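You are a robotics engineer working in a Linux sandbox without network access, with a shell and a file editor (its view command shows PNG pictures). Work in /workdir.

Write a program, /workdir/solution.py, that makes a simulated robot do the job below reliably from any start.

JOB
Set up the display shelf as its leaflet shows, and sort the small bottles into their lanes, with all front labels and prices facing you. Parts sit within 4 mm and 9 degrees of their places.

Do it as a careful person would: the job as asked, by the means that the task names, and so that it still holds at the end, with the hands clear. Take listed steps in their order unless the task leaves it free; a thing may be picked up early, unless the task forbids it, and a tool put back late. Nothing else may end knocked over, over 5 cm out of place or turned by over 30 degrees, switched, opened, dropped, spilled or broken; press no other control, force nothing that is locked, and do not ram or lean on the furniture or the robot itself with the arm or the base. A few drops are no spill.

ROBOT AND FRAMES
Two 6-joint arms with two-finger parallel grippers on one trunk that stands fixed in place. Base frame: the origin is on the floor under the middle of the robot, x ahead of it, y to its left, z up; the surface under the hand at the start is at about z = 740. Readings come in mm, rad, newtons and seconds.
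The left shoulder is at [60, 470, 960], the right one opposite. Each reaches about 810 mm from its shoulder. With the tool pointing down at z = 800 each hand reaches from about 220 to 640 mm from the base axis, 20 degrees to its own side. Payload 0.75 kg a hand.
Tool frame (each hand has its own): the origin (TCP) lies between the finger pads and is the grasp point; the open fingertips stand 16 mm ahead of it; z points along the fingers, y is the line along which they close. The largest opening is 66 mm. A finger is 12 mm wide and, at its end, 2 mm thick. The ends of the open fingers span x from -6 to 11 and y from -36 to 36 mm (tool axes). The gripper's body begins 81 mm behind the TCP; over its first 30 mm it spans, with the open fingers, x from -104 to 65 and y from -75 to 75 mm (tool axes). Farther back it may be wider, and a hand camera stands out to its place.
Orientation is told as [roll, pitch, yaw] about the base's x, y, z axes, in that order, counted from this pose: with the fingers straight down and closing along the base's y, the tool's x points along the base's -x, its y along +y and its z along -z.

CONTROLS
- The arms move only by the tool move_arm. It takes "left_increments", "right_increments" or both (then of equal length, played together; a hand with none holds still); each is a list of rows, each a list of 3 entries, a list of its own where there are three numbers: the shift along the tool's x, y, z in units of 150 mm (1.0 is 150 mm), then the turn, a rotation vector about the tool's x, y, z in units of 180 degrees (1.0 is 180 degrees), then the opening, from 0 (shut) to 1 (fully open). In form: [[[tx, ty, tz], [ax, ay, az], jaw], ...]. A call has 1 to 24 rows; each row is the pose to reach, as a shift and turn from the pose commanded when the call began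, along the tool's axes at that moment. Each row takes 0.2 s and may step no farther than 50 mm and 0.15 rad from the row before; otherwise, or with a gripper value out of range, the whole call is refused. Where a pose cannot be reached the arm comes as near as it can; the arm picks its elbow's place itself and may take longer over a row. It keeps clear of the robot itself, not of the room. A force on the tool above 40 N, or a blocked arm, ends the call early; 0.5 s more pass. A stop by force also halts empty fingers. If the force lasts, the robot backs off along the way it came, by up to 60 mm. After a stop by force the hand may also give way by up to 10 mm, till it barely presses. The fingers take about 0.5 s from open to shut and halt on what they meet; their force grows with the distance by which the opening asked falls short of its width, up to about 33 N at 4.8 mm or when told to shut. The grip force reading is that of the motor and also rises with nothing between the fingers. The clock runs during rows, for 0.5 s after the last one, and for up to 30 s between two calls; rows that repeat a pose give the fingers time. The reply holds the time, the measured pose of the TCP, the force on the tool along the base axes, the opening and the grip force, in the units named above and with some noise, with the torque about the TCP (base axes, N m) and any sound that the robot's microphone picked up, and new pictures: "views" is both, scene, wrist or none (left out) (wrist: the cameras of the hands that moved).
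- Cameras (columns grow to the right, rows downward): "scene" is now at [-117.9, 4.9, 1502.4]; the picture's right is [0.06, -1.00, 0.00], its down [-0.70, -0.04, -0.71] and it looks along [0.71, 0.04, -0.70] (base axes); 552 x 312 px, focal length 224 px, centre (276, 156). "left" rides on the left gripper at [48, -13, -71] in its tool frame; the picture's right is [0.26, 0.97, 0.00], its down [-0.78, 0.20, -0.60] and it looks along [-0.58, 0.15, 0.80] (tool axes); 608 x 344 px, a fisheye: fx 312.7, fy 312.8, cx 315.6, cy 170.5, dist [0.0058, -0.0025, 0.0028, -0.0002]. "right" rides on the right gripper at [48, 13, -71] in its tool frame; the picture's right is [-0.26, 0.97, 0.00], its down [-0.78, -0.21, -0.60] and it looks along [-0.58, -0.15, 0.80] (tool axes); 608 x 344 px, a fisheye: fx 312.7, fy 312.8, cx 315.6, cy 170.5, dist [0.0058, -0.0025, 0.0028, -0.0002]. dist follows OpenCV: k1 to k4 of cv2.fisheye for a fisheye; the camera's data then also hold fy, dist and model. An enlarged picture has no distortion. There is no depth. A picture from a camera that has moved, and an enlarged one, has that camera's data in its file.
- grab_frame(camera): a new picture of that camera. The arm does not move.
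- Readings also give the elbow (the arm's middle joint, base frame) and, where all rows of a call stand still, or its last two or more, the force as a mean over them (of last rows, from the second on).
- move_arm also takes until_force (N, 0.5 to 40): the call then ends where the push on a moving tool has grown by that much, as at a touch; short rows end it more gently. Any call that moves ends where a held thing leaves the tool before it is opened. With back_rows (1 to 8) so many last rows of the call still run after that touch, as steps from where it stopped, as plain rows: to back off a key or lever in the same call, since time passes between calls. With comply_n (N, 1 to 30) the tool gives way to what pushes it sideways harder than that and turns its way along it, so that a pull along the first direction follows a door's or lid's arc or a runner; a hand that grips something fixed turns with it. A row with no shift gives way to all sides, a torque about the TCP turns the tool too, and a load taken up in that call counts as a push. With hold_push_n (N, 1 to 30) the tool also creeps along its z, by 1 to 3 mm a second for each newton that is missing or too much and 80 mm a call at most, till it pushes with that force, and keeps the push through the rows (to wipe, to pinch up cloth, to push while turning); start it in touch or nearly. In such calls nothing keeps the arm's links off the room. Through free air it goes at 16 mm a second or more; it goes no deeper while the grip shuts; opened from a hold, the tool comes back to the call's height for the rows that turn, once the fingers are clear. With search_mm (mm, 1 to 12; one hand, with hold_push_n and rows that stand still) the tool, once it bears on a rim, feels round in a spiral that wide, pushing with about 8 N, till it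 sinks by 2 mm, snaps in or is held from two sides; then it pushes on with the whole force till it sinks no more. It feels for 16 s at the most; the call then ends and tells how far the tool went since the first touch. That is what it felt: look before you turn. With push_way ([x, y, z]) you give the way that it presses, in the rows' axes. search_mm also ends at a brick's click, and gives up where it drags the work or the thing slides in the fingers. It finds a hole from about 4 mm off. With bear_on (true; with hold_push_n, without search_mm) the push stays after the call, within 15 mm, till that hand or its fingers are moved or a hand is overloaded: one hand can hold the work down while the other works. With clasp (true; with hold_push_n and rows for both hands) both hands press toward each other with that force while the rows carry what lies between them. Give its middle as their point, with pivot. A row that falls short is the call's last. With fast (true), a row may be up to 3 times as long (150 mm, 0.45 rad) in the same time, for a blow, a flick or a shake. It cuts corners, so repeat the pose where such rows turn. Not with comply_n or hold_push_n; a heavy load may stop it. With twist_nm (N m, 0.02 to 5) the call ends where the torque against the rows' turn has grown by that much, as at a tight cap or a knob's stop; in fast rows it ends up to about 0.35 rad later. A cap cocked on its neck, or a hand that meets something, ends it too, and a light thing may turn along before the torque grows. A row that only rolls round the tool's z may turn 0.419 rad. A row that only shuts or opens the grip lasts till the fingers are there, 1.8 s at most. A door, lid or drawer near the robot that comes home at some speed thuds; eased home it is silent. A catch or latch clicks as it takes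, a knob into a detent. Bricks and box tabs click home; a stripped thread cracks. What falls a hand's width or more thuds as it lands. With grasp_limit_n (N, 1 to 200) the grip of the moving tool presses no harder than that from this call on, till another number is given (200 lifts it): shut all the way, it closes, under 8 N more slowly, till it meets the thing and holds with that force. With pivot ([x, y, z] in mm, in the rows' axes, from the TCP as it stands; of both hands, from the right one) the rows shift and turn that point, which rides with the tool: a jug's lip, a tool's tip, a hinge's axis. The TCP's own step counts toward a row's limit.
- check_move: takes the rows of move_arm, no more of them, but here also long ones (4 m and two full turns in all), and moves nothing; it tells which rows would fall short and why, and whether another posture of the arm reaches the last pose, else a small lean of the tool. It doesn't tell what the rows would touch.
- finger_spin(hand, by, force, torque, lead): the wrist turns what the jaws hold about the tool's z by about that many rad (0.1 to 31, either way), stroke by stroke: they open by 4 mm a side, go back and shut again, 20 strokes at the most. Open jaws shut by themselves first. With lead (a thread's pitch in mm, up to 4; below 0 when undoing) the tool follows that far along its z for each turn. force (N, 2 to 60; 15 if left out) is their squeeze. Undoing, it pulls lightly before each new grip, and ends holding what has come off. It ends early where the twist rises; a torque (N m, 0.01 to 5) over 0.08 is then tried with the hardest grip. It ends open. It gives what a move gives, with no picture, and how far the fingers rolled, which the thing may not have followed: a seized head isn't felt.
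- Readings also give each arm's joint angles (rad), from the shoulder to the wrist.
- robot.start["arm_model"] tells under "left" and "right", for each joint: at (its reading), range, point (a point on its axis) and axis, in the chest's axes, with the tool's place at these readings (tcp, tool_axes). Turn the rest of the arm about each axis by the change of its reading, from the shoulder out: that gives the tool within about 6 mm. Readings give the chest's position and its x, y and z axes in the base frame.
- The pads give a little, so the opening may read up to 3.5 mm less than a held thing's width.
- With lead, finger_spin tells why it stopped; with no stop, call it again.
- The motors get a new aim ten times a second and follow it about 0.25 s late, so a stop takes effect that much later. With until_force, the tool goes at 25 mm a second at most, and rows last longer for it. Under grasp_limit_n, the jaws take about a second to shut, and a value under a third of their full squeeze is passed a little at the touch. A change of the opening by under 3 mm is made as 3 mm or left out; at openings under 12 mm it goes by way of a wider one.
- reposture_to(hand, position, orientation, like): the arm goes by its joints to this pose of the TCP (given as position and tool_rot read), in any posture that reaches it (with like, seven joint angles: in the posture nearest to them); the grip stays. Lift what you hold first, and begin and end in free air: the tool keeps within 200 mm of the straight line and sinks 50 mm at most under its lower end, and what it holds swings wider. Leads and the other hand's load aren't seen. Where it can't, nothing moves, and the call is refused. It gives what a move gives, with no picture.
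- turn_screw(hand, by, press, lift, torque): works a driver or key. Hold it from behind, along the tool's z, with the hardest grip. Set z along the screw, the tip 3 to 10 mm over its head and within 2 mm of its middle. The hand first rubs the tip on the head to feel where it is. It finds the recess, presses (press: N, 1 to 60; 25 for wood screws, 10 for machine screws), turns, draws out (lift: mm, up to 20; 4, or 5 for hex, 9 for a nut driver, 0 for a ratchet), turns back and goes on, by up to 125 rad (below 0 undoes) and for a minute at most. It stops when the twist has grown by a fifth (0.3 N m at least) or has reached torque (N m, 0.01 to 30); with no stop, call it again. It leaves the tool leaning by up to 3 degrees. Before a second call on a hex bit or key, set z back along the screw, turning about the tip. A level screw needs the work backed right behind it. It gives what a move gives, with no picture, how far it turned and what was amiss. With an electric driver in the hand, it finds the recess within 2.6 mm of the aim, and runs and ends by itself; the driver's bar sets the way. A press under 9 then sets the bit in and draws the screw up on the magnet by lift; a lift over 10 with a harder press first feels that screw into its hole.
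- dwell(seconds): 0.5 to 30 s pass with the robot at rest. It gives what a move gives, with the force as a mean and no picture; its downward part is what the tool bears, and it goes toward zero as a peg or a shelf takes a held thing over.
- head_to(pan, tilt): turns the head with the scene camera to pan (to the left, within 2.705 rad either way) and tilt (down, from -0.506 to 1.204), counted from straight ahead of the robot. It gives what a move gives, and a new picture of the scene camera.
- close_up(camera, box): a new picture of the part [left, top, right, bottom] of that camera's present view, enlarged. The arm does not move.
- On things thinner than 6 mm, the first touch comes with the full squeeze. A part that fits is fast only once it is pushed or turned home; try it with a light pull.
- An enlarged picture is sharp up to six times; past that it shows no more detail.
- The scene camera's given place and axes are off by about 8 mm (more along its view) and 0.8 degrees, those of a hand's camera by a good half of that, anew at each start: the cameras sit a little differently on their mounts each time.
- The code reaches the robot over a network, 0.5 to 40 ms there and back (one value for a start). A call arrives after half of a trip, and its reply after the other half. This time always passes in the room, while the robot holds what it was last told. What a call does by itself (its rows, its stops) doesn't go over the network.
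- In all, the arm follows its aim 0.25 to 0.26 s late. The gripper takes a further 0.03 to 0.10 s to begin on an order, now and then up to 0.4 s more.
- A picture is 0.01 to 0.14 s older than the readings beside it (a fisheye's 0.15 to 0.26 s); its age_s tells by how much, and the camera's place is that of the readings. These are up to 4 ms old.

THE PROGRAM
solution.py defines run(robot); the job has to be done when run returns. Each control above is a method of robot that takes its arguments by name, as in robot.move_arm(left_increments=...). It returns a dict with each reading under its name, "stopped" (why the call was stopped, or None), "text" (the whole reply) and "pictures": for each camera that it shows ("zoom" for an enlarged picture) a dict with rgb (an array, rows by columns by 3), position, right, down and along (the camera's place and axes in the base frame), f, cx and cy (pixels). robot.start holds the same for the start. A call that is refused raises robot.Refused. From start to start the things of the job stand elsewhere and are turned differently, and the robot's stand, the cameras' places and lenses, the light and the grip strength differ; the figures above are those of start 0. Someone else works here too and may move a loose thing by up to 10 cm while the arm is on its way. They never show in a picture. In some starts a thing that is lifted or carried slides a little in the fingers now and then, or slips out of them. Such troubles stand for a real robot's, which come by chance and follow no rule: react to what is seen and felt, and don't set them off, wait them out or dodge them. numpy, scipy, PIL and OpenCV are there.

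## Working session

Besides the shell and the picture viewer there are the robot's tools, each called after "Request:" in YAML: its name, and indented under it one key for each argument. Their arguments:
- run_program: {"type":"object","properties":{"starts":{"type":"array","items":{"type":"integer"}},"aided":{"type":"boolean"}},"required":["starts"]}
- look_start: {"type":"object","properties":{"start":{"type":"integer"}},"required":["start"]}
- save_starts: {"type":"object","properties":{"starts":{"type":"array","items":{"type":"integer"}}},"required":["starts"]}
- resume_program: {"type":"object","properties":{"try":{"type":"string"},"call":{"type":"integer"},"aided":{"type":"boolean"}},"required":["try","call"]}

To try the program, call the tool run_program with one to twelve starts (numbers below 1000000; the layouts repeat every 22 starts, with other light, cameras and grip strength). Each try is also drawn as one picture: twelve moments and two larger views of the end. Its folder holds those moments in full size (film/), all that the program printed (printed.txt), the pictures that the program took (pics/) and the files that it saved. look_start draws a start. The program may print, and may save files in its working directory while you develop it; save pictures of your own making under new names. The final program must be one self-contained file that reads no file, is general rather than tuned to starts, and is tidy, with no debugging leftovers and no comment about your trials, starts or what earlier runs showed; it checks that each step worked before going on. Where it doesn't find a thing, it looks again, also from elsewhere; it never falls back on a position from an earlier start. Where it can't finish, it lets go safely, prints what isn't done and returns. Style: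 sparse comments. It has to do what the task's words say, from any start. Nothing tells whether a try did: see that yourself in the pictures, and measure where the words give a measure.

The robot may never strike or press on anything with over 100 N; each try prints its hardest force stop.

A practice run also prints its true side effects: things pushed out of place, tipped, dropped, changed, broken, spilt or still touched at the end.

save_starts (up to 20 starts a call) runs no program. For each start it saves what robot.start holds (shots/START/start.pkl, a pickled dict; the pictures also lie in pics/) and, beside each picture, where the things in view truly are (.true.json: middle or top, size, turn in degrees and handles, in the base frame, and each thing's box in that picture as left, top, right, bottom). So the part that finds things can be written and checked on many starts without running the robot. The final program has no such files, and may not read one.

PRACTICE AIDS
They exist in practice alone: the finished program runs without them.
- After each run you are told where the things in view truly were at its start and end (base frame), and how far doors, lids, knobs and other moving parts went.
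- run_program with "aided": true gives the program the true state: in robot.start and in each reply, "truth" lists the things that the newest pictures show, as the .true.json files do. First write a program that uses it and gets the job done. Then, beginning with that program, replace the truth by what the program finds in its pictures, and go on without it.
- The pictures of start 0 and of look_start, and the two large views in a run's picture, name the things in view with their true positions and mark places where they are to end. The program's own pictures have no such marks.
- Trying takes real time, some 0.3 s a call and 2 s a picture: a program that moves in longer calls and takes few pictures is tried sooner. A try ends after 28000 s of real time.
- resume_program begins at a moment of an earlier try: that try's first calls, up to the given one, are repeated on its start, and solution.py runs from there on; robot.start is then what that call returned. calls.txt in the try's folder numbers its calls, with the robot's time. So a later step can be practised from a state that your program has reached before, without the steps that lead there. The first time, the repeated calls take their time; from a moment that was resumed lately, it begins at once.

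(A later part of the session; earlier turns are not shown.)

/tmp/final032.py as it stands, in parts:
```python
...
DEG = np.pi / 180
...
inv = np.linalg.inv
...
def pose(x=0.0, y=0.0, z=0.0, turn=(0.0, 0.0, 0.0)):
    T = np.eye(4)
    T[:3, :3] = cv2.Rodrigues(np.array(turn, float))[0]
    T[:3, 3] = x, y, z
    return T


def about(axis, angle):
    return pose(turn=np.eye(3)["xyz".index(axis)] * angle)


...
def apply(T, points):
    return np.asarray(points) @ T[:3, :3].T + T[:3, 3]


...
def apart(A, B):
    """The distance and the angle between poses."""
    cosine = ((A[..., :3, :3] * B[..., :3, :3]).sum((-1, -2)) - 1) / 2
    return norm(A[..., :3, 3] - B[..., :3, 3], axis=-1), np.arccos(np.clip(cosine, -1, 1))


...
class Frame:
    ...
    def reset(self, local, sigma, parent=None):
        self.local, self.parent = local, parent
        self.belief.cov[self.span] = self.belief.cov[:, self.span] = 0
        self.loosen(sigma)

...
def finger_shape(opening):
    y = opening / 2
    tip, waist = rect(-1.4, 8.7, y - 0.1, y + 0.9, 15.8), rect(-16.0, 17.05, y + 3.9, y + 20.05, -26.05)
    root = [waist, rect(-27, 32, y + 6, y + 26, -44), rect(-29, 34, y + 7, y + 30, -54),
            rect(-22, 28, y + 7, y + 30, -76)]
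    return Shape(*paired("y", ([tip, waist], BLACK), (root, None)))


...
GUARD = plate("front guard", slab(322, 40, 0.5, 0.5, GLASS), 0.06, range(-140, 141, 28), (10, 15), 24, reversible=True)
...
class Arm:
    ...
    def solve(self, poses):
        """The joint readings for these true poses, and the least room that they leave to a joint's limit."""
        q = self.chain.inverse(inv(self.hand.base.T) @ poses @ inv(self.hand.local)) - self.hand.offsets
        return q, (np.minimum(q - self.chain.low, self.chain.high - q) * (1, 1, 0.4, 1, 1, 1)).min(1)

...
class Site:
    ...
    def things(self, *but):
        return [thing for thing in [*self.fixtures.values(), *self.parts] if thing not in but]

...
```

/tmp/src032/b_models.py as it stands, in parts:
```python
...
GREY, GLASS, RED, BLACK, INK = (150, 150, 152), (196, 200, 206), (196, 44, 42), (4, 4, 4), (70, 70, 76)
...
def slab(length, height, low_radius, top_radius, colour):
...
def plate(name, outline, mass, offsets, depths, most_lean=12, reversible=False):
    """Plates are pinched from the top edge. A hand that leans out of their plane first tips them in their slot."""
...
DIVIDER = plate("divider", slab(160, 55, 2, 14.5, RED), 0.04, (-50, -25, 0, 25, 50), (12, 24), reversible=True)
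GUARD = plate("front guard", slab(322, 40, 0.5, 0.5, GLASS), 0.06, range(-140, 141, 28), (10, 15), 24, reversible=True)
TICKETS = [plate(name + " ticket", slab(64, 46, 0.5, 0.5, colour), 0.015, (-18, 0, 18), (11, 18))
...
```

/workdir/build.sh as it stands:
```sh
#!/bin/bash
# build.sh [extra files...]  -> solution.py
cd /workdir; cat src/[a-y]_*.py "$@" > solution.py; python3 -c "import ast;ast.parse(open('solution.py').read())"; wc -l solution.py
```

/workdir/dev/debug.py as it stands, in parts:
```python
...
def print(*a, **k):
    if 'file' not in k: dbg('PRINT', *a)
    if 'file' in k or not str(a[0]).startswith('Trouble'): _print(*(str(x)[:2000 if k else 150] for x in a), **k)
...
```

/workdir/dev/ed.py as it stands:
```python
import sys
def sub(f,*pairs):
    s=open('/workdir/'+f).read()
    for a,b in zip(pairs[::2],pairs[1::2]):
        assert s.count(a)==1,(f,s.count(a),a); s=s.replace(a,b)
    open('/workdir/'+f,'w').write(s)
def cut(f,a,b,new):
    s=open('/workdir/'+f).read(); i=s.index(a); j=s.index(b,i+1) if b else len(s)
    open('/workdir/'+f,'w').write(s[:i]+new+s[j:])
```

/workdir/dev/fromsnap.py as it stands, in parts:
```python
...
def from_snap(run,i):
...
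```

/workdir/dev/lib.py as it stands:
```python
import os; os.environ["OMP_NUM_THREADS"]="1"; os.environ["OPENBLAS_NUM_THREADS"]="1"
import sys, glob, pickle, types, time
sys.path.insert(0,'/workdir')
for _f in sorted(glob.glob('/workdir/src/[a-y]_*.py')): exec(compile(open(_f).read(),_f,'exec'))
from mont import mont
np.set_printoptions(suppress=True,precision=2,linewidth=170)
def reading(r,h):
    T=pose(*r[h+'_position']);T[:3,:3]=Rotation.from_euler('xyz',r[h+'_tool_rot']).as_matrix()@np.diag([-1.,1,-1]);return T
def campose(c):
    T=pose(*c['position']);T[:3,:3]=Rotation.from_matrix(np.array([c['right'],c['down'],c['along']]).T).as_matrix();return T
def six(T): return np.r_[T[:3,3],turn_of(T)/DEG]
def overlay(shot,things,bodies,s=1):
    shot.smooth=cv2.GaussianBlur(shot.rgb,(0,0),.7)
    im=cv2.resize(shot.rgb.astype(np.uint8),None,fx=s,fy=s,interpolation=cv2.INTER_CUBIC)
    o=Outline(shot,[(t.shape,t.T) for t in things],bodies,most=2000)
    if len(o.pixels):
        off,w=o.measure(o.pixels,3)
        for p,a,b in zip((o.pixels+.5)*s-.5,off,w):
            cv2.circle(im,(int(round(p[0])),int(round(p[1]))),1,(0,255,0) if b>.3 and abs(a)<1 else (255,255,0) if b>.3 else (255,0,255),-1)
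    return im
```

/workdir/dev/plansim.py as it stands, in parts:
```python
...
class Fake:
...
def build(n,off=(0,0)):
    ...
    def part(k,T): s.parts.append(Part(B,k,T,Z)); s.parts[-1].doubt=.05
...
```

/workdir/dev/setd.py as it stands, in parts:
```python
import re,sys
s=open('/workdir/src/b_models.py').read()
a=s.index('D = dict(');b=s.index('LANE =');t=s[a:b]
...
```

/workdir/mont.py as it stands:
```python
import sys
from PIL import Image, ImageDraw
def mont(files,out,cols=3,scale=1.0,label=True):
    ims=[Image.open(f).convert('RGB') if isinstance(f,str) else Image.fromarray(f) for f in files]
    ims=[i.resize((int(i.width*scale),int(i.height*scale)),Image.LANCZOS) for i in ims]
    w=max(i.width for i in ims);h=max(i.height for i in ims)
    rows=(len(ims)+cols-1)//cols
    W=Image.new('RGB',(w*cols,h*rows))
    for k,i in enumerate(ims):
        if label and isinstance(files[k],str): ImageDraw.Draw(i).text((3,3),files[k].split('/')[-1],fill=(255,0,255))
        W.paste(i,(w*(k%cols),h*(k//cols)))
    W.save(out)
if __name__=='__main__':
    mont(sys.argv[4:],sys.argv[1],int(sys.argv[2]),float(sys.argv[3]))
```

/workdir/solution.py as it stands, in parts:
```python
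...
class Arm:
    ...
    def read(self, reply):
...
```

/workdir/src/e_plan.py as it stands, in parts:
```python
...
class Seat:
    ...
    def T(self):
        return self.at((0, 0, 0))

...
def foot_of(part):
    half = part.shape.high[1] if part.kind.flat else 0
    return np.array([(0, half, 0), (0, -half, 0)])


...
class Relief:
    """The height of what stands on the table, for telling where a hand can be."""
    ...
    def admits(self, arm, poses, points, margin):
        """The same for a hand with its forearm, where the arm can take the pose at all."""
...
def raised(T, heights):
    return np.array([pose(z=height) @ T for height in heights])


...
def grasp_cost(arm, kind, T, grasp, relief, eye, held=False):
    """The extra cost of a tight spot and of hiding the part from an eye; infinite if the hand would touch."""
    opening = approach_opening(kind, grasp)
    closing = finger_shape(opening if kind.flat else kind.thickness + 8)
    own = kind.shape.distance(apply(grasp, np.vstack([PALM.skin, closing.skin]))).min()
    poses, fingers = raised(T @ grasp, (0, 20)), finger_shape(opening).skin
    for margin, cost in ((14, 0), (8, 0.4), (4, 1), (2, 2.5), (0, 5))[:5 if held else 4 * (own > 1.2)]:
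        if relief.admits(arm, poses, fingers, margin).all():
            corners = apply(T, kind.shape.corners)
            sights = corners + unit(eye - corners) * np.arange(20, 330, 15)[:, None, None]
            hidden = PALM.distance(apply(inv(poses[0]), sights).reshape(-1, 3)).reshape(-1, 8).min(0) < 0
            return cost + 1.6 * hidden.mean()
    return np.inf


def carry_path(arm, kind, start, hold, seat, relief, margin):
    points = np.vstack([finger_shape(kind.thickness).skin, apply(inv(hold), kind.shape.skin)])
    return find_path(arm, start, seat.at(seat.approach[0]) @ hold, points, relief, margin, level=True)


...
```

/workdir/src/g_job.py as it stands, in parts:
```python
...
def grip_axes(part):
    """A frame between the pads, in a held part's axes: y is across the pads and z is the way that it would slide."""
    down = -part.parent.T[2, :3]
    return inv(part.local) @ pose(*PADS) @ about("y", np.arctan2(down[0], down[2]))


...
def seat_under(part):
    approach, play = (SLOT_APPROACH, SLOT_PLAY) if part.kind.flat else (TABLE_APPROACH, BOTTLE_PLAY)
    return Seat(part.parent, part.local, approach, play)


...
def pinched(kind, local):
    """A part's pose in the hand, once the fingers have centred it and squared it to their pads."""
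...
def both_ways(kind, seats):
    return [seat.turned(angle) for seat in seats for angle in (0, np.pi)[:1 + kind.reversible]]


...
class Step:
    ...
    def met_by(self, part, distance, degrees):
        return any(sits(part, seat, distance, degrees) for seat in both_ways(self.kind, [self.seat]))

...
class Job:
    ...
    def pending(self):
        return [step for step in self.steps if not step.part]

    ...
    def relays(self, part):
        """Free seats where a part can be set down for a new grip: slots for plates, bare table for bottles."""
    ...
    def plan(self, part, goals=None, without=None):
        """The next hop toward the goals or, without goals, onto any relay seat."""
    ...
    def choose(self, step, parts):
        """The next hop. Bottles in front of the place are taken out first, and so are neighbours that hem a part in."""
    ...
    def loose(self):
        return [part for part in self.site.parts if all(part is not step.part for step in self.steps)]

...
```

```bash
cd /workdir && awk '/DONE divider/{n++} n>=3' runs/037_start264/log.txt | cut -c1-210 | head -60; echo; grep -A14 "PICK . *.*guard" runs/036_start264/log.txt | cut -c1-200 | head -20
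```

```text
[180 213] DONE divider [ 0.3  2.9 -0.5 -0.3  0.   0.1] est-true [ 7.8 -0.5  0.6] yaw 1 tilt 0/0 wall 294 cpu 41
[180 213]   plan front guard 20.1 0.4s
[180 213] PICK left front guard [686.  77. 748.   0.  -1.   2.] tool z [0.26, -0.33, -0.91] x [0.06, 0.94, -0.33] at [ -6. 139.  37.] room 0.09
[181 215]       go left [551. 141. 853.] err [-0.9  0.3 -2.7] [-0.   0.1  0.2] w 27.1 
[182 219]       go left [675. 216. 865.] err [ 0.4  1.1 -0.7] [ 0.3  0.2 -0.2] w 27.1 
[183 221]       go left [675. 216. 820.] err [0.7 2.  1.4] [ 0.1 -0.4  0.4] w 27.1 
[185 221]    fit left 4 things 0.76 [ 0.1  0.2  0.4 -0.   0.1  0. ]  0.1s
[185 221]    fit scene front guard 0.95 [ 0.3 -0.1  0.1 -0.   0.1  0. ] est-true [6.8 1.1 0.1] yaw 0 tilt 0/0 0.0s
[185 221]    fit left front guard 0.83 [-0.2 -0.1  0.  -0.   0.7  0. ] est-true [6.8 1.  0. ] yaw 0 tilt 0/0 0.0s
[185 221]    fit scene front guard 0.95 [ 0.6 -0.  -0.1 -0.   0.1  0. ] est-true [7.1 1.2 0.1] yaw 0 tilt 0/0 0.0s
[185 221]    fit left front guard 0.83 [-0.5 -0.2  0.1 -0.   0.7  0. ] est-true [6.9 1.  0.1] yaw 0 tilt 0/0 0.0s
[186 223]       go left [675. 216. 785.] err [-0.9 -0.2 -0.7] [-0. -0.  0.] w 27.1 
[187 224]    grip left 0 3.3 19.8 shift [-0.3  0.4  0.3  0.3 -0.   0.1]
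[188 226]       go left [675. 215. 815.] err [ 1.2 -1.6 -0.4] [-0.  -0.4 -0.2] w 3.3 F[13.0, -5.3, -4.9]
[190 226]    fit left 4 things 0.65 [-1.6 -0.8  0.4 -0.  -0.  -0.2]  0.1s
[190 226]    fit scene front guard 0.9 [ 1.   2.3 -5.9  3.9 -0.6 -0.3] est-true [6.7 1.  0.3] yaw 0 tilt 16/15 0.0s
[190 226]    fit left front guard None FAIL est-true [6.7 1.  0.3] yaw 0 tilt 16/15 0.0s
[190 226]    fit scene front guard 0.95 [ 0.6  2.2 -5.5  4.5 -0.4  0. ] est-true [6.4 0.7 0.8] yaw 1 tilt 16/15 0.0s
[190 226]    fit left front guard None FAIL est-true [6.4 0.7 0.8] yaw 1 tilt 16/15 0.0s
[190 226] SLID [ 0.6  2.2 -5.5  4.5 -0.4  0. ]
[190 226]   plan front guard None 0.1s
[190 226] PRINT Trouble: no front guard can be brought in its slot.
[191 228]    grip left 0 3.3 20.0 shift [-0.2  0.3 -0.8  0.  -0.   0. ]
[193 228]    fit left 4 things 0.65 [-0.1 -0.2  0.1  0.   0.1 -0. ]  0.1s
[193 228]    fit scene front guard 0.34 FAIL  0.0s
[193 228]    fit left front guard None FAIL  0.0s
[193 228]    fit scene front guard 0.38 FAIL  0.1s
[193 228]    fit left front guard None FAIL  0.0s
[193 228]    fit scene front guard 0.78 [ -0.5   5.5 -36.1  14.6  -0.   -0.2] est-true [ 5.2 -4.5  1.8] yaw 0 tilt 16/15 0.1s
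[193 228]    fit left front guard None FAIL est-true [ 5.2 -4.5  1.8] yaw 0 tilt 16/15 0.0s
[193 228]    fit scene front guard 0.94 [ 0.4 -0.1 -0.1 -0.1 -0.2  0.1] est-true [5.8 0.9 1.6] yaw 1 tilt 16/15 0.0s
[193 228]    fit left front guard None FAIL est-true [5.8 0.9 1.6] yaw 1 tilt 16/15 0.0s
[193 228]    fit scene front guard 0.8 [  0.4  -6.3  38.3 -15.1  -0.1   0.1] est-true [ 5.9 -4.   1.4] yaw 1 tilt 16/15 0.0s
[193 228]    fit left front guard None FAIL est-true [ 5.9 -4.   1.4] yaw 1 tilt 16/15 0.0s
[193 228]    fit scene front guard 0.58 [ 0.   0.6  2.1  0.8 -0.  -0. ]  0.0s
[193 228]    fit left front guard 0.41 FAIL  0.0s
[193 228]    fit scene front guard None FAIL  0.0s
[193 228]    fit left front guard None FAIL  0.1s
[193 228] SWUNG [ 0.3 -0.1  0.1 -0.1 -0.2  0. ] lean 16 pads [ -0.4 139.7  24.7] est-true [5.8 0.9 1.6] yaw 1 tilt 16/15
[193 228]   plan front guard None 0.1s
[193 228] PRINT Trouble: no front guard can be brought in its slot.
[194 229]    grip left 0 3.3 20.3 shift [-0.1  0.3 -0.4 -0.1  0.   0. ]
[196 229]    fit left 4 things 0.67 [-0.1 -0.  -0.  -0.   0.  -0. ]  0.1s
[196 229]    fit scene front guard 0.33 FAIL  0.0s
[196 229]    fit left front guard None FAIL  0.0s
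[196 229]    fit scene front guard 0.38 FAIL  0.1s
[196 229]    fit left front guard None FAIL  0.0s
[196 229]    fit scene front guard 0.77 [ -0.5   5.9 -35.2  14.6  -0.   -0.2] est-true [ 5.7 -4.1  2.1] yaw 1 tilt 16/15 0.1s
[196 229]    fit left front guard None FAIL est-true [ 5.7 -4.1  2.1] yaw 1 tilt 16/15 0.0s
[196 229]    fit scene front guard 0.95 [ 0.3  0.1  0.1 -0.1 -0.   0.1] est-true [6.3 1.  1.3] yaw 1 tilt 16/15 0.0s
[196 229]    fit left front guard None FAIL est-true [6.3 1.  1.3] yaw 1 tilt 16/15 0.0s
[196 229]    fit scene front guard 0.78 [  0.5  -6.   38.2 -15.    0.    0.2] est-true [ 6.6 -3.7  0.9] yaw 1 tilt 16/15 0.0s
[196 229]    fit left front guard None FAIL est-true [ 6.6 -3.7  0.9] yaw 1 tilt 16/15 0.0s
[196 229]    fit scene front guard 0.6 [ 0.   0.7  1.4  1.1 -0.  -0. ]  0.0s
[196 229]    fit left front guard 0.44 FAIL  0.0s
[196 229]    fit scene front guard None FAIL  0.0s
[196 229]    fit left front guard 0.44 FAIL  0.1s
[196 229] SWUNG [ -0.5  30.9 -65.   31.2  -0.1  -0.2] lean 38 pads [ -0.4 139.5  20.5] 
[196 229]   plan front guard None 0.1s
[196 229]   plan front guard None 0.1s

[181 214] PICK left front guard [686.  77. 748.   0.  -1.   2.] tool z [0.26, -0.33, -0.91] x [0.06, 0.94, -0.33] at [ -6. 139.  37.] room 0.09
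[182 216]       go left [552. 143. 856.] err [-1.5  0.8 -3. ] [0.  0.1 0.1] w 27.1 
[183 221]       go left [674. 216. 865.] err [-0.7 -0.3  0. ] [ 0.2  0.3 -0.1] w 27.1 
[184 222]       go left [674. 216. 820.] err [-1.6  1.6 -2.4] [ 0.4  0.3 -0.2] w 27.1 
[186 222]    fit left 4 things 0.77 [ 0.3  0.3  0.5 -0.1  0.1 -0. ]  0.1s
[186 222]    fit scene front guard 0.96 [ 0.3 -0.1  0.3 -0.   0.2  0. ] est-true [6.7 1.1 0.1] yaw 0 tilt 0/0 0.0s
[186 222]    fit left front guard 0.85 [-0.2 -0.1  0.  -0.   0.6 -0. ] est-true [6.7 1.  0.1] yaw 0 tilt 0/0 0.0s
[186 222]    fit scene front guard 0.96 [ 0.7 -0.1  0.   0.   0.2  0. ] est-true [7.2 1.1 0.1] yaw 0 tilt 0/0 0.0s
[186 222]    fit left front guard 0.84 [-0.7 -0.2  0.1 -0.   0.6 -0. ] est-true [6.8 0.9 0.1] yaw 0 tilt 0/0 0.0s
[187 225]       go left [675. 216. 785.] err [2.2 1.2 0.8] [ 0.  -0.6  0.1] w 27.1 
[188 226]       go left [675. 216. 785.] err [ 1.1 -0.2  0.7] [-0.1  0.   0.1] w 27.1 
[189 227]    grip left 0 3.3 20.4 shift [-0.2 -0.1  0.   0.   0.   0. ]
[190 229]       go left [676. 215. 816.] err [-1.2 -1.8 -4.5] [ 0.2  0.1 -0.8] w 3.3 F[3.3, -1.4, -5.9]
[192 229]    fit left 4 things 0.42 FAIL  0.1s
[192 229]    fit scene front guard 0.91 [-0.8  1.6 -6.9  3.2 -0.1 -0.5] est-true [ 7.8  0.7 -0.2] yaw 0 tilt 15/14 0.0s
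```

```bash
cd /workdir && awk '/PICK left front guard/{f=1} f{print} /DONE front guard/{if(f) exit}' runs/036_start264/log.txt | grep -v " fit " | cut -c1-170 | head -50; cat dev/fromsnap.py; echo; for r in runs/02[2-3]* runs/03[0-7]*; do [ -f $r/log.txt ] && awk -v r=$(basename $r) '/PICK.*front guard/{f=1; sub(/.*PICK/,""); sub(/front guard/,""); sub(/ x \[[^]]*\]/,""); printf "\n%s %s", r, $0} f&&/SLID/{sub(/.*SLID/,""); printf " SLID%s", $0} /DONE front guard/{f=0}' $r/log.txt; done | cut -c1-260
```

```text
[181 214] PICK left front guard [686.  77. 748.   0.  -1.   2.] tool z [0.26, -0.33, -0.91] x [0.06, 0.94, -0.33] at [ -6. 139.  37.] room 0.09
[182 216]       go left [552. 143. 856.] err [-1.5  0.8 -3. ] [0.  0.1 0.1] w 27.1 
[183 221]       go left [674. 216. 865.] err [-0.7 -0.3  0. ] [ 0.2  0.3 -0.1] w 27.1 
[184 222]       go left [674. 216. 820.] err [-1.6  1.6 -2.4] [ 0.4  0.3 -0.2] w 27.1 
[187 225]       go left [675. 216. 785.] err [2.2 1.2 0.8] [ 0.  -0.6  0.1] w 27.1 
[188 226]       go left [675. 216. 785.] err [ 1.1 -0.2  0.7] [-0.1  0.   0.1] w 27.1 
[189 227]    grip left 0 3.3 20.4 shift [-0.2 -0.1  0.   0.   0.   0. ]
[190 229]       go left [676. 215. 816.] err [-1.2 -1.8 -4.5] [ 0.2  0.1 -0.8] w 3.3 F[3.3, -1.4, -5.9]
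[192 229] SLID [-0.9  1.7 -7.1  3.2 -0.  -0.5]
[192 229]   plan front guard 7.1 0.2s
[192 229] CARRY left front guard [464.  64. 757.  -0.  -0.   0.]
[193 231]       go left [675. 213. 872.] err [ 1.2 -1.4 -0.6] [-0.  -0.5 -0.4] w 3.3 
[196 235]       go left [460. 203. 897.] err [2.4 0.8 4.6] [-0.6 -0.6  0.3] w 3.3 
[198 235]   put
[199 238]       go left [463. 204. 836.] err [-2.  -0.7 -0.5] [ 0.  -0.1 -0.2] w 3.3 
[200 239]       go left [463. 204. 836.] err [-2.1  0.2  0.1] [ 0.3  0.5 -0.2] w 3.3 
[201 240]       go left [463. 204. 836.] err [-1.2  0.1 -0.9] [0.1 0.4 0.1] w 3.3 
[204 242]       go left [464. 204. 823.] err [ 1.6 -0.3  2.4] [ 0.1 -0.3 -0.1] w 3.3 
[205 243]       go left [464. 204. 823.] err [ 0.6  0.1 -0.6] [-0.2 -0.2 -0. ] w 3.3 
[208 245]       go left [464. 204. 823.] err [-0.1  0.8 -0.8] [0.1 0.2 0.1] w 3.3 
[209 246]       go left [464. 204. 823.] err [-0.5 -0.7 -0.6] [ 0.2  0.1 -0.2] w 3.3 
[210 247]       go left [464. 204. 823.] err [-0.4 -1.   0.6] [ 0.  -0.  -0.1] w 3.3 
[211 248]       go left [464. 204. 823.] err [ 0.2  0.4 -0.5] [-0.3 -0.1  0.2] w 3.3 
[212 249]       go left [464. 204. 823.] err [-0.5  0.6 -0.4] [-0.   0.2  0.4] w 3.3 
[213 250]       go left [464. 204. 823.] err [-0.8 -0.5  0.1] [ 0.2  0.  -0. ] w 3.3 
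[214 252]       go left [464. 204. 823.] err [-0.3  0.   0.1] [-0.  -0.1 -0.3] w 3.3 
[215 253]       go left [464. 204. 811.] err [ 0.9 -0.1  0.3] [ 0.   0.1 -0.1] w 3.3 F[-1.0, 0.9, 3.5]
[218 256]       go left [464. 204. 799.] err [ 0.5 -1.4  0.7] [ 0.1  0.  -0. ] w 3.3 F[1.9, -1.3, 2.6]
[219 258]       go left [464. 204. 790.] err [ 0.3 -1.6  3.6] [ 0.  0. -0.] w 3.3 F[-1.4, 1.8, 11.0]
[221 258]    release [ 0.3 -0.8 -0.2  0.6 -0.8 -0.3] [0.  0.2 0. ]
[222 259]       go left [464. 203. 794.] err [ 0.  -0.   0.1] [-0.1  0.1  0.1] w 3.3 F[-4.4, 3.1, 7.8]
[223 261]    grip left 15.0 15.2 0.1 shift [ 0.3 -0.  -0.1 -0.   0.2 -0.1]
[224 263]       go left [464. 203. 829.] err [ 1.6 -0.2  0.5] [-0.1 -0.1  0.1] w 15.2 
[226 263] DONE front guard [ 0.1 -0.6 -0.1 -0.   0.1  0. ] est-true [ 6.6 -0.6  0.5] yaw 0 tilt 0/0 wall 328 cpu 45
from plansim import *
def from_snap(run,i):
    st=pickle.load(open('/workdir/shots/0/start.pkl','rb')); job=Job(Fake(st)); s=job.site; B=s.belief; Z=np.zeros(6)
    d=pickle.load(open(f'/workdir/runs/{run}/snap/{i}.pkl','rb')); fr=[]
    for n,T in d['things']:
        if n in KINDS: s.parts.append(Part(B,KINDS[n],T,Z)); fr.append(s.parts[-1])
        else: s.fixtures[n]=Frame(B,T,Z,None,shape_of(n),n); fr.append(s.fixtures[n])
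    for a,(side,T,w,_,held) in zip(s.arms,d['arms']):
        a.hand.q=d['q'][side][0]; a.hand.shape=finger_shape(w); a.width=w
        for _ in range(3): a.hand.pin(None,T,spread(.1,.1,.1,.02,.02,.02))
        if held is not None: p=a.held=fr[held]; p.origin=seat_under(p); p.reset(inv(a.hand.T)@p.T,Z,a.hand)
    s.order=[0,1,2,3]; s.bare=np.array(list(itertools.product(range(230,351,20),range(-300,301,20),[TABLE_Z])))
    job.steps=job.leaflet_steps()
    for st in job.steps: st.part=next((p for p in s.parts if p.kind is st.kind and st.met_by(p,4,8)),None)
    return job


022_start165  left  [658. 115. 748.  -0.  -0.   1.] tool z [0.11, -0.34, -0.93] at [ -3. 111.  38.] room 0.07
022_start168  left  [645.  54. 748.   0.  -0.   4.] tool z [0.12, -0.49, -0.86] at [ -3. 112.  38.] room 0.12
022_start177  left  [632.  49. 748.  -0.  -0.  -5.] tool z [0.14, -0.51, -0.85] at [ -5. 112.  37.] room 0.08
022_start181  left  [637. 128. 748.  -0.  -0.  -6.] tool z [0.16, -0.36, -0.92] at [-5. 27. 37.] room 0.06
022_start194  left  [697. 126. 748.   0.  -1.   3.] tool z [0.27, -0.33, -0.91] at [ -6. 111.  37.] room 0.09
022_start206  left  [629.   8. 748.  -0.  -0.  -3.] tool z [0.19, -0.35, -0.92] at [ -5. 111.  37.] room 0.06
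023_start220  left  [670.  74. 748.   0.  -1.   1.] tool z [0.37, -0.16, -0.92] at [ -6. 110.  37.] room 0.06 SLID [-0.7  1.4 -6.1  2.8 -0.  -0.3]
023_start223  right  [646.  -2. 748.  -0.  -0.  -3.] tool z [0.21, 0.49, -0.85] at [  -5. -112.   37.] room 0.09
023_start232  left  [678.  72. 748.   0.  -0.   1.] tool z [0.3, -0.34, -0.89] at [ -6. 111.  37.] room 0.02 SLID [-0.8  2.2 -7.   4.5  0.4 -0.4]
023_start235  left  [688. 127. 748.   0.  -1.   4.] tool z [0.23, -0.33, -0.92] at [ -5. 111.  37.] room 0.09
023_start237  left  [661.  29. 748.   0.  -0.   3.] tool z [0.27, -0.33, -0.91] at [ -6. 111.  37.] room 0.05 SLID [-0.3  1.3 -5.   3.5  0.  -0.2]
023_start241  left  [636.  14. 748.   0.  -0.   3.] tool z [0.21, -0.49, -0.85] at [ -5. 112.  37.] room 0.11
030_start242  left  [676.  78. 748.   0.  -1.   1.] tool z [0.26, -0.34, -0.9] at [ -6. 111.  37.] room 0.02
030_start243  left  [633.  63. 748.  -0.  -0.  -4.] tool z [0.15, -0.51, -0.85] at [ -5. 112.  37.] room 0.07
030_start244  left  [646. 184. 748.  -0.   0.   1.] tool z [0.11, -0.34, -0.93] at [-3. 34. 35.] room 0.11
030_start245  right  [634. -14. 748.  -0.  -1.  -3.] tool z [0.17, 0.49, -0.85] at [  -5. -112.   37.] room 0.04
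030_start246  left  [654.  90. 748.   0.  -1.   6.] tool z [0.14, -0.33, -0.93] at [ -3. 111.  38.] room 0.08
030_start247  left  [641. 144. 748.  -0.  -0.  -5.] tool z [0.17, -0.36, -0.92] at [-5. 34. 35.] room 0.07
031_start248  left  [643. 114. 748.  -0.  -0.  -0.] tool z [0.23, -0.5, -0.84] at [-6. 28. 37.] room 0.06
031_start249  left  [638.  64. 748.   0.  -0.   5.] tool z [0.1, -0.49, -0.86] at [ -2. 112.  38.] room 0.12
031_start250  left  [637.   9. 748.  -0.  -0.  -3.] tool z [0.18, -0.35, -0.92] at [ -5. 111.  37.] room 0.06
031_start250  left  [636.   9. 748.   0.   1.  -3.] tool z [0.21, -0.35, -0.91] at [ -6. 111.  37.] room 0.09 SLID [  0.9   0.5 -19.7   2.1  -0.2   0.3]
031_start251  left  [651.  96. 748.  -0.  -1.  -2.] tool z [0.14, -0.35, -0.93] at [ -5. 111.  37.] room 0.10
031_start252  left  [626.  80. 748.  -0.  -0.   2.] tool z [0.16, -0.34, -0.93] at [ -5. 111.  37.] room 0.10
031_start253  left  [656. 135. 748.   0.  -1.   2.] tool z [0.12, -0.34, -0.93] at [ -3. 111.  38.] room 0.07 SLID [ 3.3  0.5 -0.4  1.  -3.1  0.7]
035_start260  left  [687. 136. 748.   0.  -1.   3.] tool z [0.27, -0.33, -0.91] at [ -6. 111.  37.] room 0.09 SLID [-1.1  2.5 -8.7  5.   0.2 -0.5] SLID [ 0.9  1.9 -6.6  3.5 -0.2  0.5]
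035_start261  left  [649.  70. 748.   0.  -0.   0.] tool z [0.2, -0.34, -0.92] at [ -5. 111.  37.] room 0.09
035_start262  left  [617.  88. 748.  -0.  -0.  -0.] tool z [0.14, -0.5, -0.85] at [-5. 28. 37.] room 0.04
035_start263  left  [636.   2. 748.   0.  -1.   2.] tool z [0.22, -0.33, -0.92] at [ -5. 111.  37.] room 0.04
036_start260  left  [687. 135. 748.   0.  -1.   3.] tool z [0.27, -0.33, -0.91] at [ -6. 111.  37.] room 0.09
036_start261  left  [649.  70. 748.   0.  -1.   0.] tool z [0.2, -0.34, -0.92] at [ -5. 111.  37.] room 0.09
036_start262  left  [617.  89. 748.  -0.  -0.  -0.] tool z [0.14, -0.5, -0.85] at [-5. 28. 37.] room 0.04
036_start264  left  [686.  77. 748.   0.  -1.   2.] tool z [0.26, -0.33, -0.91] at [ -6. 139.  37.] room 0.09 SLID [-0.9  1.7 -7.1  3.2 -0.  -0.5]
037_start260  left  [687. 135. 748.   0.  -1.   3.] tool z [0.27, -0.33, -0.91] at [ -6. 111.  37.] room 0.09
037_start263  left  [636.   3. 748.   0.  -1.   2.] tool z [0.22, -0.33, -0.92] at [ -5. 111.  37.] room 0.04
037_start264  left  [686.  77. 748.   0.  -1.   2.] tool z [0.26, -0.33, -0.91] at [ -6. 139.  37.] room 0.09 SLID [ 0.6  2.2 -5.5  4.5 -0.4  0. ]
037_start265  left  [639.  72. 748.  -0.  -0.  -4.] tool z [0.15, -0.51, -0.85] at [ -5. 112.  37.] room 0.07
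```

```bash
cd /workdir/dev && head -30 plansim.py | cut -c1-200; python3 - <<'EOF'
from fromsnap import *
np.set_printoptions(suppress=True,precision=2,linewidth=200)
for run,i in (('037_start264',190),('036_start264',192)):
    job=from_snap(run,i); a=job.arms[0]; p=a.held; st=job.pending()[0]
    print(st.kind.name, job.choose(st,[]))
    relief=Relief(job.site.things(p)); hold=inv(p.local)
    print('room up', a.solve(raised(a.hand.T,range(0,130,15)))[1])
    pts=np.vstack([finger_shape(4).skin, apply(p.local,p.shape.skin)])
    print('admits', relief.admits(a,raised(a.hand.T,range(0,130,15)),pts,8))
    print('foot', apply(p.T,foot_of(p)))
    print('grasp here', grasp_cost(a,p.kind,p.T,hold,relief,job.site.camera.T[:3,3],True))
    for seat in both_ways(p.kind,[st.seat])+job.relays(p):
        q,room=a.solve(raised(seat.T@hold,(0,seat.approach[0][2])))
        print(seat.T[:3,3], room, q[0], grasp_cost(a,p.kind,seat.T,hold,relief,job.site.camera.T[:3,3],True), bool(carry_path(a,p.kind,a.hand.T,hold,seat,relief,8)))
EOF
```

```text
from snap import *
import lib
class Fake:
    def __init__(s,start): s.start=start
    def head_to(s,**k): return dict(pictures={})
def frame2(a,b):
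    d=unit((a-b)[:2]); return pose(*b[:2],0)@about('z',np.arctan2(-d[0],d[1]))
_d=pickle.load(open('/workdir/runs/014_start5/snap/581.pkl','rb'))
_R=[(n,T) for n,T in _d['things'] if n in [b.name for b in BOTTLES] and T[1,3]<0]
_a=min(_R,key=lambda e:norm(e[1][:2,3]-(527,-119)))[1];_b=min(_R,key=lambda e:norm(e[1][:2,3]-(530,-207)))[1]
_R=[(n,inv(frame2(_a[:3,3],_b[:3,3]))@T) for n,T in _R]
import json
def build(n,off=(0,0)):
    st=pickle.load(open(f'/workdir/shots/{n}/start.pkl','rb')); job=Job(Fake(st)); s=job.site; B=s.belief
    tr=json.load(open(glob.glob(f'/workdir/shots/{n}/pics/*scene*.true.json')[0])); tr=tr if isinstance(tr,list) else tr['things']
    P=[pose(*np.add(t['centre'][:2],off),TABLE_Z)@about('z',(t['yaw']+90)*DEG) for t in tr]; c=np.array([T[:3,3] for T in P]); Z=np.zeros(6)
    def fix(name,T,shape): s.fixtures[name]=Frame(B,T,Z,None,shape,name)
    def part(k,T): s.parts.append(Part(B,k,T,Z)); s.parts[-1].doubt=.05
    def at(p,T): T=T.copy();T[:3,3]=p;return T
    for name,T in (('divider stand',P[1]),('guard stand',P[3]),('ticket stand',at(c[4:8].mean(0),P[4]))): fix(name,T,stand_shape(*STANDS[name]))
    for k,T in zip(STOCK[:8],P): part(k,pose(z=STAND_FLOOR)@T)
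    for t,T in zip(tr[8:14],P[8:14]): part([b for b in BOTTLES if b.name in t['name']][0],pose(z=4)@T)
    F=frame2(c[14],c[15])
    for nm,T in _R: part(KINDS[nm],F@T)
    L=at(c[8:14].mean(0),frame2(c[8],c[10])); R=at(np.r_[np.mean([p.T[:2,3] for p in s.parts[-6:]],0),TABLE_Z],F)
    fix('tray 1',L,TRAY);fix('tray 2',R,TRAY)
    x=408+45*(n in (0,12,15,18))+off[0]; y=(L[1,3]+R[1,3])/2-15
    fix('shelf',pose(x,y,TABLE_Z),SHELF); fix('leaflet',pose(x+290,c[3,1],TABLE_Z),LEAFLET)
    s.order=[0,1,2,3]; s.bare=np.array(list(itertools.product(range(230,351,20),range(-300,301,20),[TABLE_Z])))
    job.steps=job.leaflet_steps(); return job
front guard None
room up [ 0.06  0.06  0.05  0.04  0.02 -0.   -0.04 -0.11 -0.11]
admits [False  True  True  True  True False False False False]
foot [[681.73 237.78 783.5 ]
 [699.19 -82.86 759.58]]
grasp here 0.4
[464.54  64.04 756.59] [0.5  0.48] [ 0.45  0.6   1.72  0.56  0.72 -1.55] inf True
[464.54  64.04 756.59] [-0.15 -0.11] [ 1.01  1.36  0.2  -0.27  1.94  2.55] inf False
[685.99  77.17 748.1 ] [-0.16 -0.11] [ 0.29  1.37  0.2   0.38  1.44 -1.27] inf False
[685.99  77.17 748.1 ] [-0.16 -0.13] [ 0.79  1.37  0.2  -0.34  1.87  2.34] inf False
front guard Hop(part=<lib.Part object at 0x7f48ded3e0d0>, arm=<lib.Arm object at 0x7f48e106fb10>, grasp=array([[ -0.  ,   1.  ,   0.  ,   0.01],
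       [  0.92,   0.  ,  -0.4 , 139.63],
       [ -0.4 ,   0.  ,  -0.92,  37.44],
       [  0.  ,   0.  ,   0.  ,   1.  ]]), seat=Seat(holder=<lib.Frame object at 0x7f48e107ce60>, local=array([[ 1. ,  0. ,  0. ,  0. ],
       [ 0. ,  1. ,  0. ,  0. ],
       [ 0. ,  0. ,  1. , 16.6],
       [ 0. ,  0. ,  0. ,  1. ]]), approach=[(-3, 0, 72), (-1, 0, 42), (0, 0, 29)], play=array([0.7 , 0.7 , 0.2 , 0.  , 0.05, 0.01])), cost=np.float64(7.149585904279201), hold=None)
room up [ 0.06  0.06  0.05  0.03  0.02 -0.01 -0.04 -0.11 -0.11]
admits [False  True  True  True  True False False False False]
foot [[683.39 237.46 776.76]
 [695.   -83.64 755.63]]
grasp here 0.4
[464.44  64.   756.59] [0.5  0.48] [ 0.46  0.58  1.72  0.54  0.72 -1.51] 2.5 True
[464.44  64.   756.59] [-0.14 -0.11] [ 1.01  1.35  0.2  -0.26  1.94  2.55] inf False
[685.81  77.13 748.1 ] [-0.15 -0.11] [ 0.29  1.36  0.2   0.36  1.45 -1.26] inf False
[685.81  77.13 748.1 ] [-0.16 -0.12] [ 0.79  1.37  0.2  -0.33  1.87  2.35] inf False
```

```bash
cd /workdir/dev && sed -n 31,80p plansim.py | cut -c1-220; cat ps.sh
```

```text
def length(path): return sum(apart(a,b)[0]+130*apart(a,b)[1] for a,b in zip(path,path[1:]))
def sim(n,upto=20,first=0,off=(0,0)):
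    job=build(n,off); s=job.site; out=[]; t=time.process_time(); here={a:a.rest for a in s.arms}; tot=0
    for i,step in enumerate(job.steps[:upto]):
        w=''
        for k in range(4*(i>=first)):
            parts=[p for p in job.loose() if p.kind is step.kind]
            hop=job.choose(parts,both_ways(step.kind,[step.seat]))
            if not hop: w+='!!'; break
            a,p=hop.arm,hop.part
            for o in s.arms:
                if o is not a: here[o]=o.rest
            fs=finger_shape(approach_opening(p.kind,hop.grasp)).skin
            for m in (18,10,5,0):
                path=m and find_path(a,here[a],hover(p,p.T@hop.grasp),fs,Relief(s.things()),m)
                if path: break
            w+=a.side[0]+{18:'',10:"'",5:'"',0:'?'}[m]+'%d'%round(np.degrees(np.arccos(-hop.grasp[2,2]))/10)
            if p.kind is GUARD or p.kind.cap is None and abs(hop.grasp[2,1])>.01: w+='(%d,%d)'%(hop.grasp[1,3],np.degrees(np.arcsin(abs(hop.grasp[2,1]))))
            p.local=hop.seat.T; here[a]=hover(p,p.T@inv(pinched(p.kind,inv(hop.grasp)))); tot+=1
            if step.met_by(p,3,6): step.part=p; break
        if not step.part: step.part=[p for p in job.loose() if p.kind is step.kind][0]; step.part.local=step.seat.T
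        out.append(w)
    print(n,'y%d'%s.fixtures['shelf'].T[1,3],' '.join(out),'| %d %.0fs'%(tot,time.process_time()-t),flush=True)
if __name__=='__main__':
    for n in sys.argv[1:]: sim(int(n))
cd /workdir/dev; for k in 0 1; do python3 -c "
from plansim import *
for n in range($k,22,2): sim(n,$1)" > o$k.txt 2>&1 & done; wait; sort -n o0.txt o1.txt
```

```bash
cd /workdir && ./build.sh >/dev/null; cd dev && cat lib.py | head -5 | cut -c1-200; python3 - <<'EOF'
from ed import sub
sub('dev/plansim.py','job.choose(parts,both_ways(step.kind,[step.seat]))','job.choose(step,parts)')
EOF
cat > deadend.py <<'EOF'
from plansim import *
def test(n,upto=20,N=4,first=0,seed=0):
    rng=np.random.default_rng(n+100*seed); job=build(n,rng.normal(size=2)*6); s=job.site; out=[]; cnt=0; indirect=0
    for i,step in enumerate(job.steps[:upto]):
        for k in range(4*(i>=first)):
            hop=job.choose(step,[p for p in job.loose() if p.kind is step.kind])
            if not hop: out.append('NOPLAN %d'%i); break
            a,p=hop.arm,hop.part; T0=p.T; q0=a.hand.q
            for j in range(N*(3 if p.kind is GUARD else 1)):
                H=pose(*rng.normal(size=3)*1.2)@T0@hop.grasp
                p.reset(T0,np.zeros(6)); p.origin=seat_under(p); a.held=p
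                a.hand.q=a.solve((pose(z=30)@H)[None])[0][0]
                p.reset(pinched(p.kind,inv(H)@T0),np.zeros(6),a.hand)
                ax=grip_axes(p); ang=rng.uniform(0,8)*DEG; sl=rng.uniform(0,8)*(j%2)
                c=[p.local@ax@pose(z=sl)@about('y',sg*ang)@inv(ax) for sg in (1,-1)]
                mid=(0,0,p.shape.high[2]/2)
                p.local=min(c,key=lambda L:apply(a.hand.T@L,mid)[2]) if p.kind.flat and abs(hop.grasp[1,3])>20 else c[rng.integers(2)]
                h=job.choose(step,[]); cnt+=1
                if not h: out.append('%s@%d(%.0fdeg %.0fmm)%s'%(p.name.replace(' ','_'),hop.grasp[1,3],ang/DEG,sl,'' if job.plan(p) else '!'))
                elif apart(h.seat.T,hop.seat.T)[0]>5: indirect+=1
            a.held=None; a.hand.q=q0; p.reset(hop.seat.T,np.zeros(6))
            if p.kind is GUARD: out.append('g%d'%hop.grasp[1,3])
            if step.met_by(p,3,6): step.part=p; break
        if not step.part: step.part=[p for p in job.loose() if p.kind is step.kind][0]; step.part.local=step.seat.T
    print(n,cnt,'other seat',indirect,' '.join(out),flush=True)
if __name__=='__main__':
    k=int(sys.argv[1])
    for n in range(k,22,2): test(n,*map(int,sys.argv[2:]))
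EOF
time (for k in 0 1; do OMP_NUM_THREADS=1 timeout 560 python3 deadend.py $k 20 3 > o$k.txt 2>&1 & done; wait); sort -n o0.txt o1.txt
```

```text
import os; os.environ["OMP_NUM_THREADS"]="1"; os.environ["OPENBLAS_NUM_THREADS"]="1"
import sys, glob, pickle, types, time
sys.path.insert(0,'/workdir')
for _f in sorted(glob.glob('/workdir/src/[a-y]_*.py')): exec(compile(open(_f).read(),_f,'exec'))
from mont import mont
0 84 other seat 5 g111
1 78 other seat 2 g112
2 75 other seat 7 g33
3 78 other seat 4 g-112
4 75 other seat 4 g111
5 78 other seat 2 g33
6 78 other seat 2 front_guard@28(6deg 0mm)! g28
7 81 other seat 4 g112
8 84 other seat 5 g-111
9 78 other seat 3 g111
10 78 other seat 2 g111
11 78 other seat 5 g111
12 81 other seat 5 g111
13 81 other seat 1 g111
14 78 other seat 0 g112
15 81 other seat 9 g111
16 75 other seat 3 g111
17 81 other seat 4 g111
18 84 other seat 7 g111
19 78 other seat 5 g111
20 78 other seat 3 g28
real	9m20.014s
user	15m50.975s
sys	0m4.835s
```

```bash
cd /workdir/dev && python3 - <<'EOF'
from ed import sub
sub('dev/deadend.py',"'' if job.plan(p) else '!'))","('' if job.plan(p) else '!')+why(job,a,p,hop.seat)))",
"def test(", '''def why(job,a,p,seat):
    relief=Relief(job.site.things(p)); hold=inv(p.local)
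    room=a.solve(raised(seat.T@hold,(0,seat.approach[0][2])))[1]
    return '[room %.2f here %.2f g %s path %s]'%(room.min(),a.solve(a.hand.T[None])[1][0],np.isfinite(grasp_cost(a,p.kind,seat.T,hold,relief,job.site.camera.T[:3,3],True)),[m for m in (8,4,2) if carry_path(a,p.kind,a.hand.T,hold,seat,relief,m)])
def test(''')
EOF
cat > dg.py <<'EOF'
from deadend import *
k=int(sys.argv[1])
for seed in range(int(sys.argv[2]),int(sys.argv[3])):
    for n in range(k,22,2): test(n,4,3,3,seed)
EOF
time (for k in 0 1; do timeout 560 python3 dg.py $k 0 6 > o$k.txt 2>&1 & done; wait); cat o0.txt o1.txt | wc -l; sort -n o0.txt o1.txt | grep "guard\|NOPLAN" | cut -c1-600; cat o0.txt o1.txt | grep -o " g-\?[0-9]*$" | sort | uniq -c | tr '\n' ' '
```

```text
132
2 9 other seat 0 front_guard@28(4deg 0mm)![room 0.48 here 0.06 g False path [8, 4, 2]] g28
5 9 other seat 0 front_guard@28(7deg 0mm)![room 0.49 here 0.06 g False path [8, 4, 2]] front_guard@28(7deg 0mm)![room 0.49 here 0.07 g False path [8, 4, 2]] g28
6 9 other seat 0 front_guard@28(6deg 0mm)![room 0.47 here 0.09 g False path [8, 4, 2]] g28
20 9 other seat 0 front_guard@28(6deg 0mm)![room 0.45 here 0.08 g False path [8, 4, 2]] g28
      2  g-111       6  g-112       1  g109      86  g111      19  g112       1  g139       1  g27       8  g28       8  g33 
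real	2m0.385s
user	3m41.978s
sys	0m6.506s
```

```bash
cd /workdir/dev && python3 - <<'EOF'
from ed import sub
sub('src/e_plan.py','''            return cost + 1.6 * hidden.mean()
    return np.inf
''','''            return cost + 1.6 * hidden.mean()
    shut = finger_shape(kind.thickness).skin
    return 12 if held and relief.admits(arm, pose(z=4) @ poses, shut, 0).all() else np.inf
''')
sub('src/b_models.py','''GUARD = plate("front guard", slab(322, 40, 0.5, 0.5, GLASS), 0.06, range(-140, 141, 28), (10, 15), 24, reversible=True)''',
'''GUARD = plate("front guard", slab(322, 40, 0.5, 0.5, GLASS), 0.06, (-132, *range(-112, 113, 28), 132), (10, 15), 24,
              reversible=True)''')
EOF
python3 - <<'EOF'
from fromsnap import *
job=from_snap('037_start264',190); h=job.choose(job.pending()[0],[]); print(h and h.cost)
for i in (178,180):
    try: job=from_snap('037_start264',i)
    except Exception as e: continue
    g=[p for p in job.site.parts if p.kind is GUARD]
    st=[s for s in job.steps if s.kind is GUARD][0]; h=job.choose(st,g); print(i,h and (h.cost,h.grasp[:3,3],np.degrees(np.arcsin(h.grasp[2,1]))))
EOF
time (for k in 0 1; do timeout 560 python3 dg.py $k 0 12 > o$k.txt 2>&1 & done; wait); cat o0.txt o1.txt | wc -l; sort -n o0.txt o1.txt | grep "guard\|NOPLAN" | cut -c1-600; cat o0.txt o1.txt | grep -o " g-\?[0-9]*$" | sort | uniq -c | tr '\n' ' '
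```

```text
16.652677167277552
180 (np.float64(20.19479584121299), array([ -5.78, 131.01,  37.25]), np.float64(14.999999999999998))
264
      4  g-111      12  g-112       2  g109     147  g111      37  g112      23  g131       1  g27      20  g28      18  g33 
real	4m12.244s
user	7m35.507s
sys	0m12.891s
```

```bash
cd /workdir && ./build.sh && wc -l solution.py && awk 'length>120' solution.py | head && grep -n -i -E "debug|truth|open\(|start [0-9]|trial|pickle|np\.save|imwrite" solution.py | head -20; python3 -c "import ast;ast.parse(open('/workdir/solution.py').read())"; df -h /workdir | tail -1; ls runs | tail
```

```text
2164 solution.py
2164 solution.py
/dev/vda        252G   17G   65G  21% /
035_start262
035_start263
036_start260
036_start261
036_start262
036_start264
037_start260
037_start263
037_start264
037_start265
```

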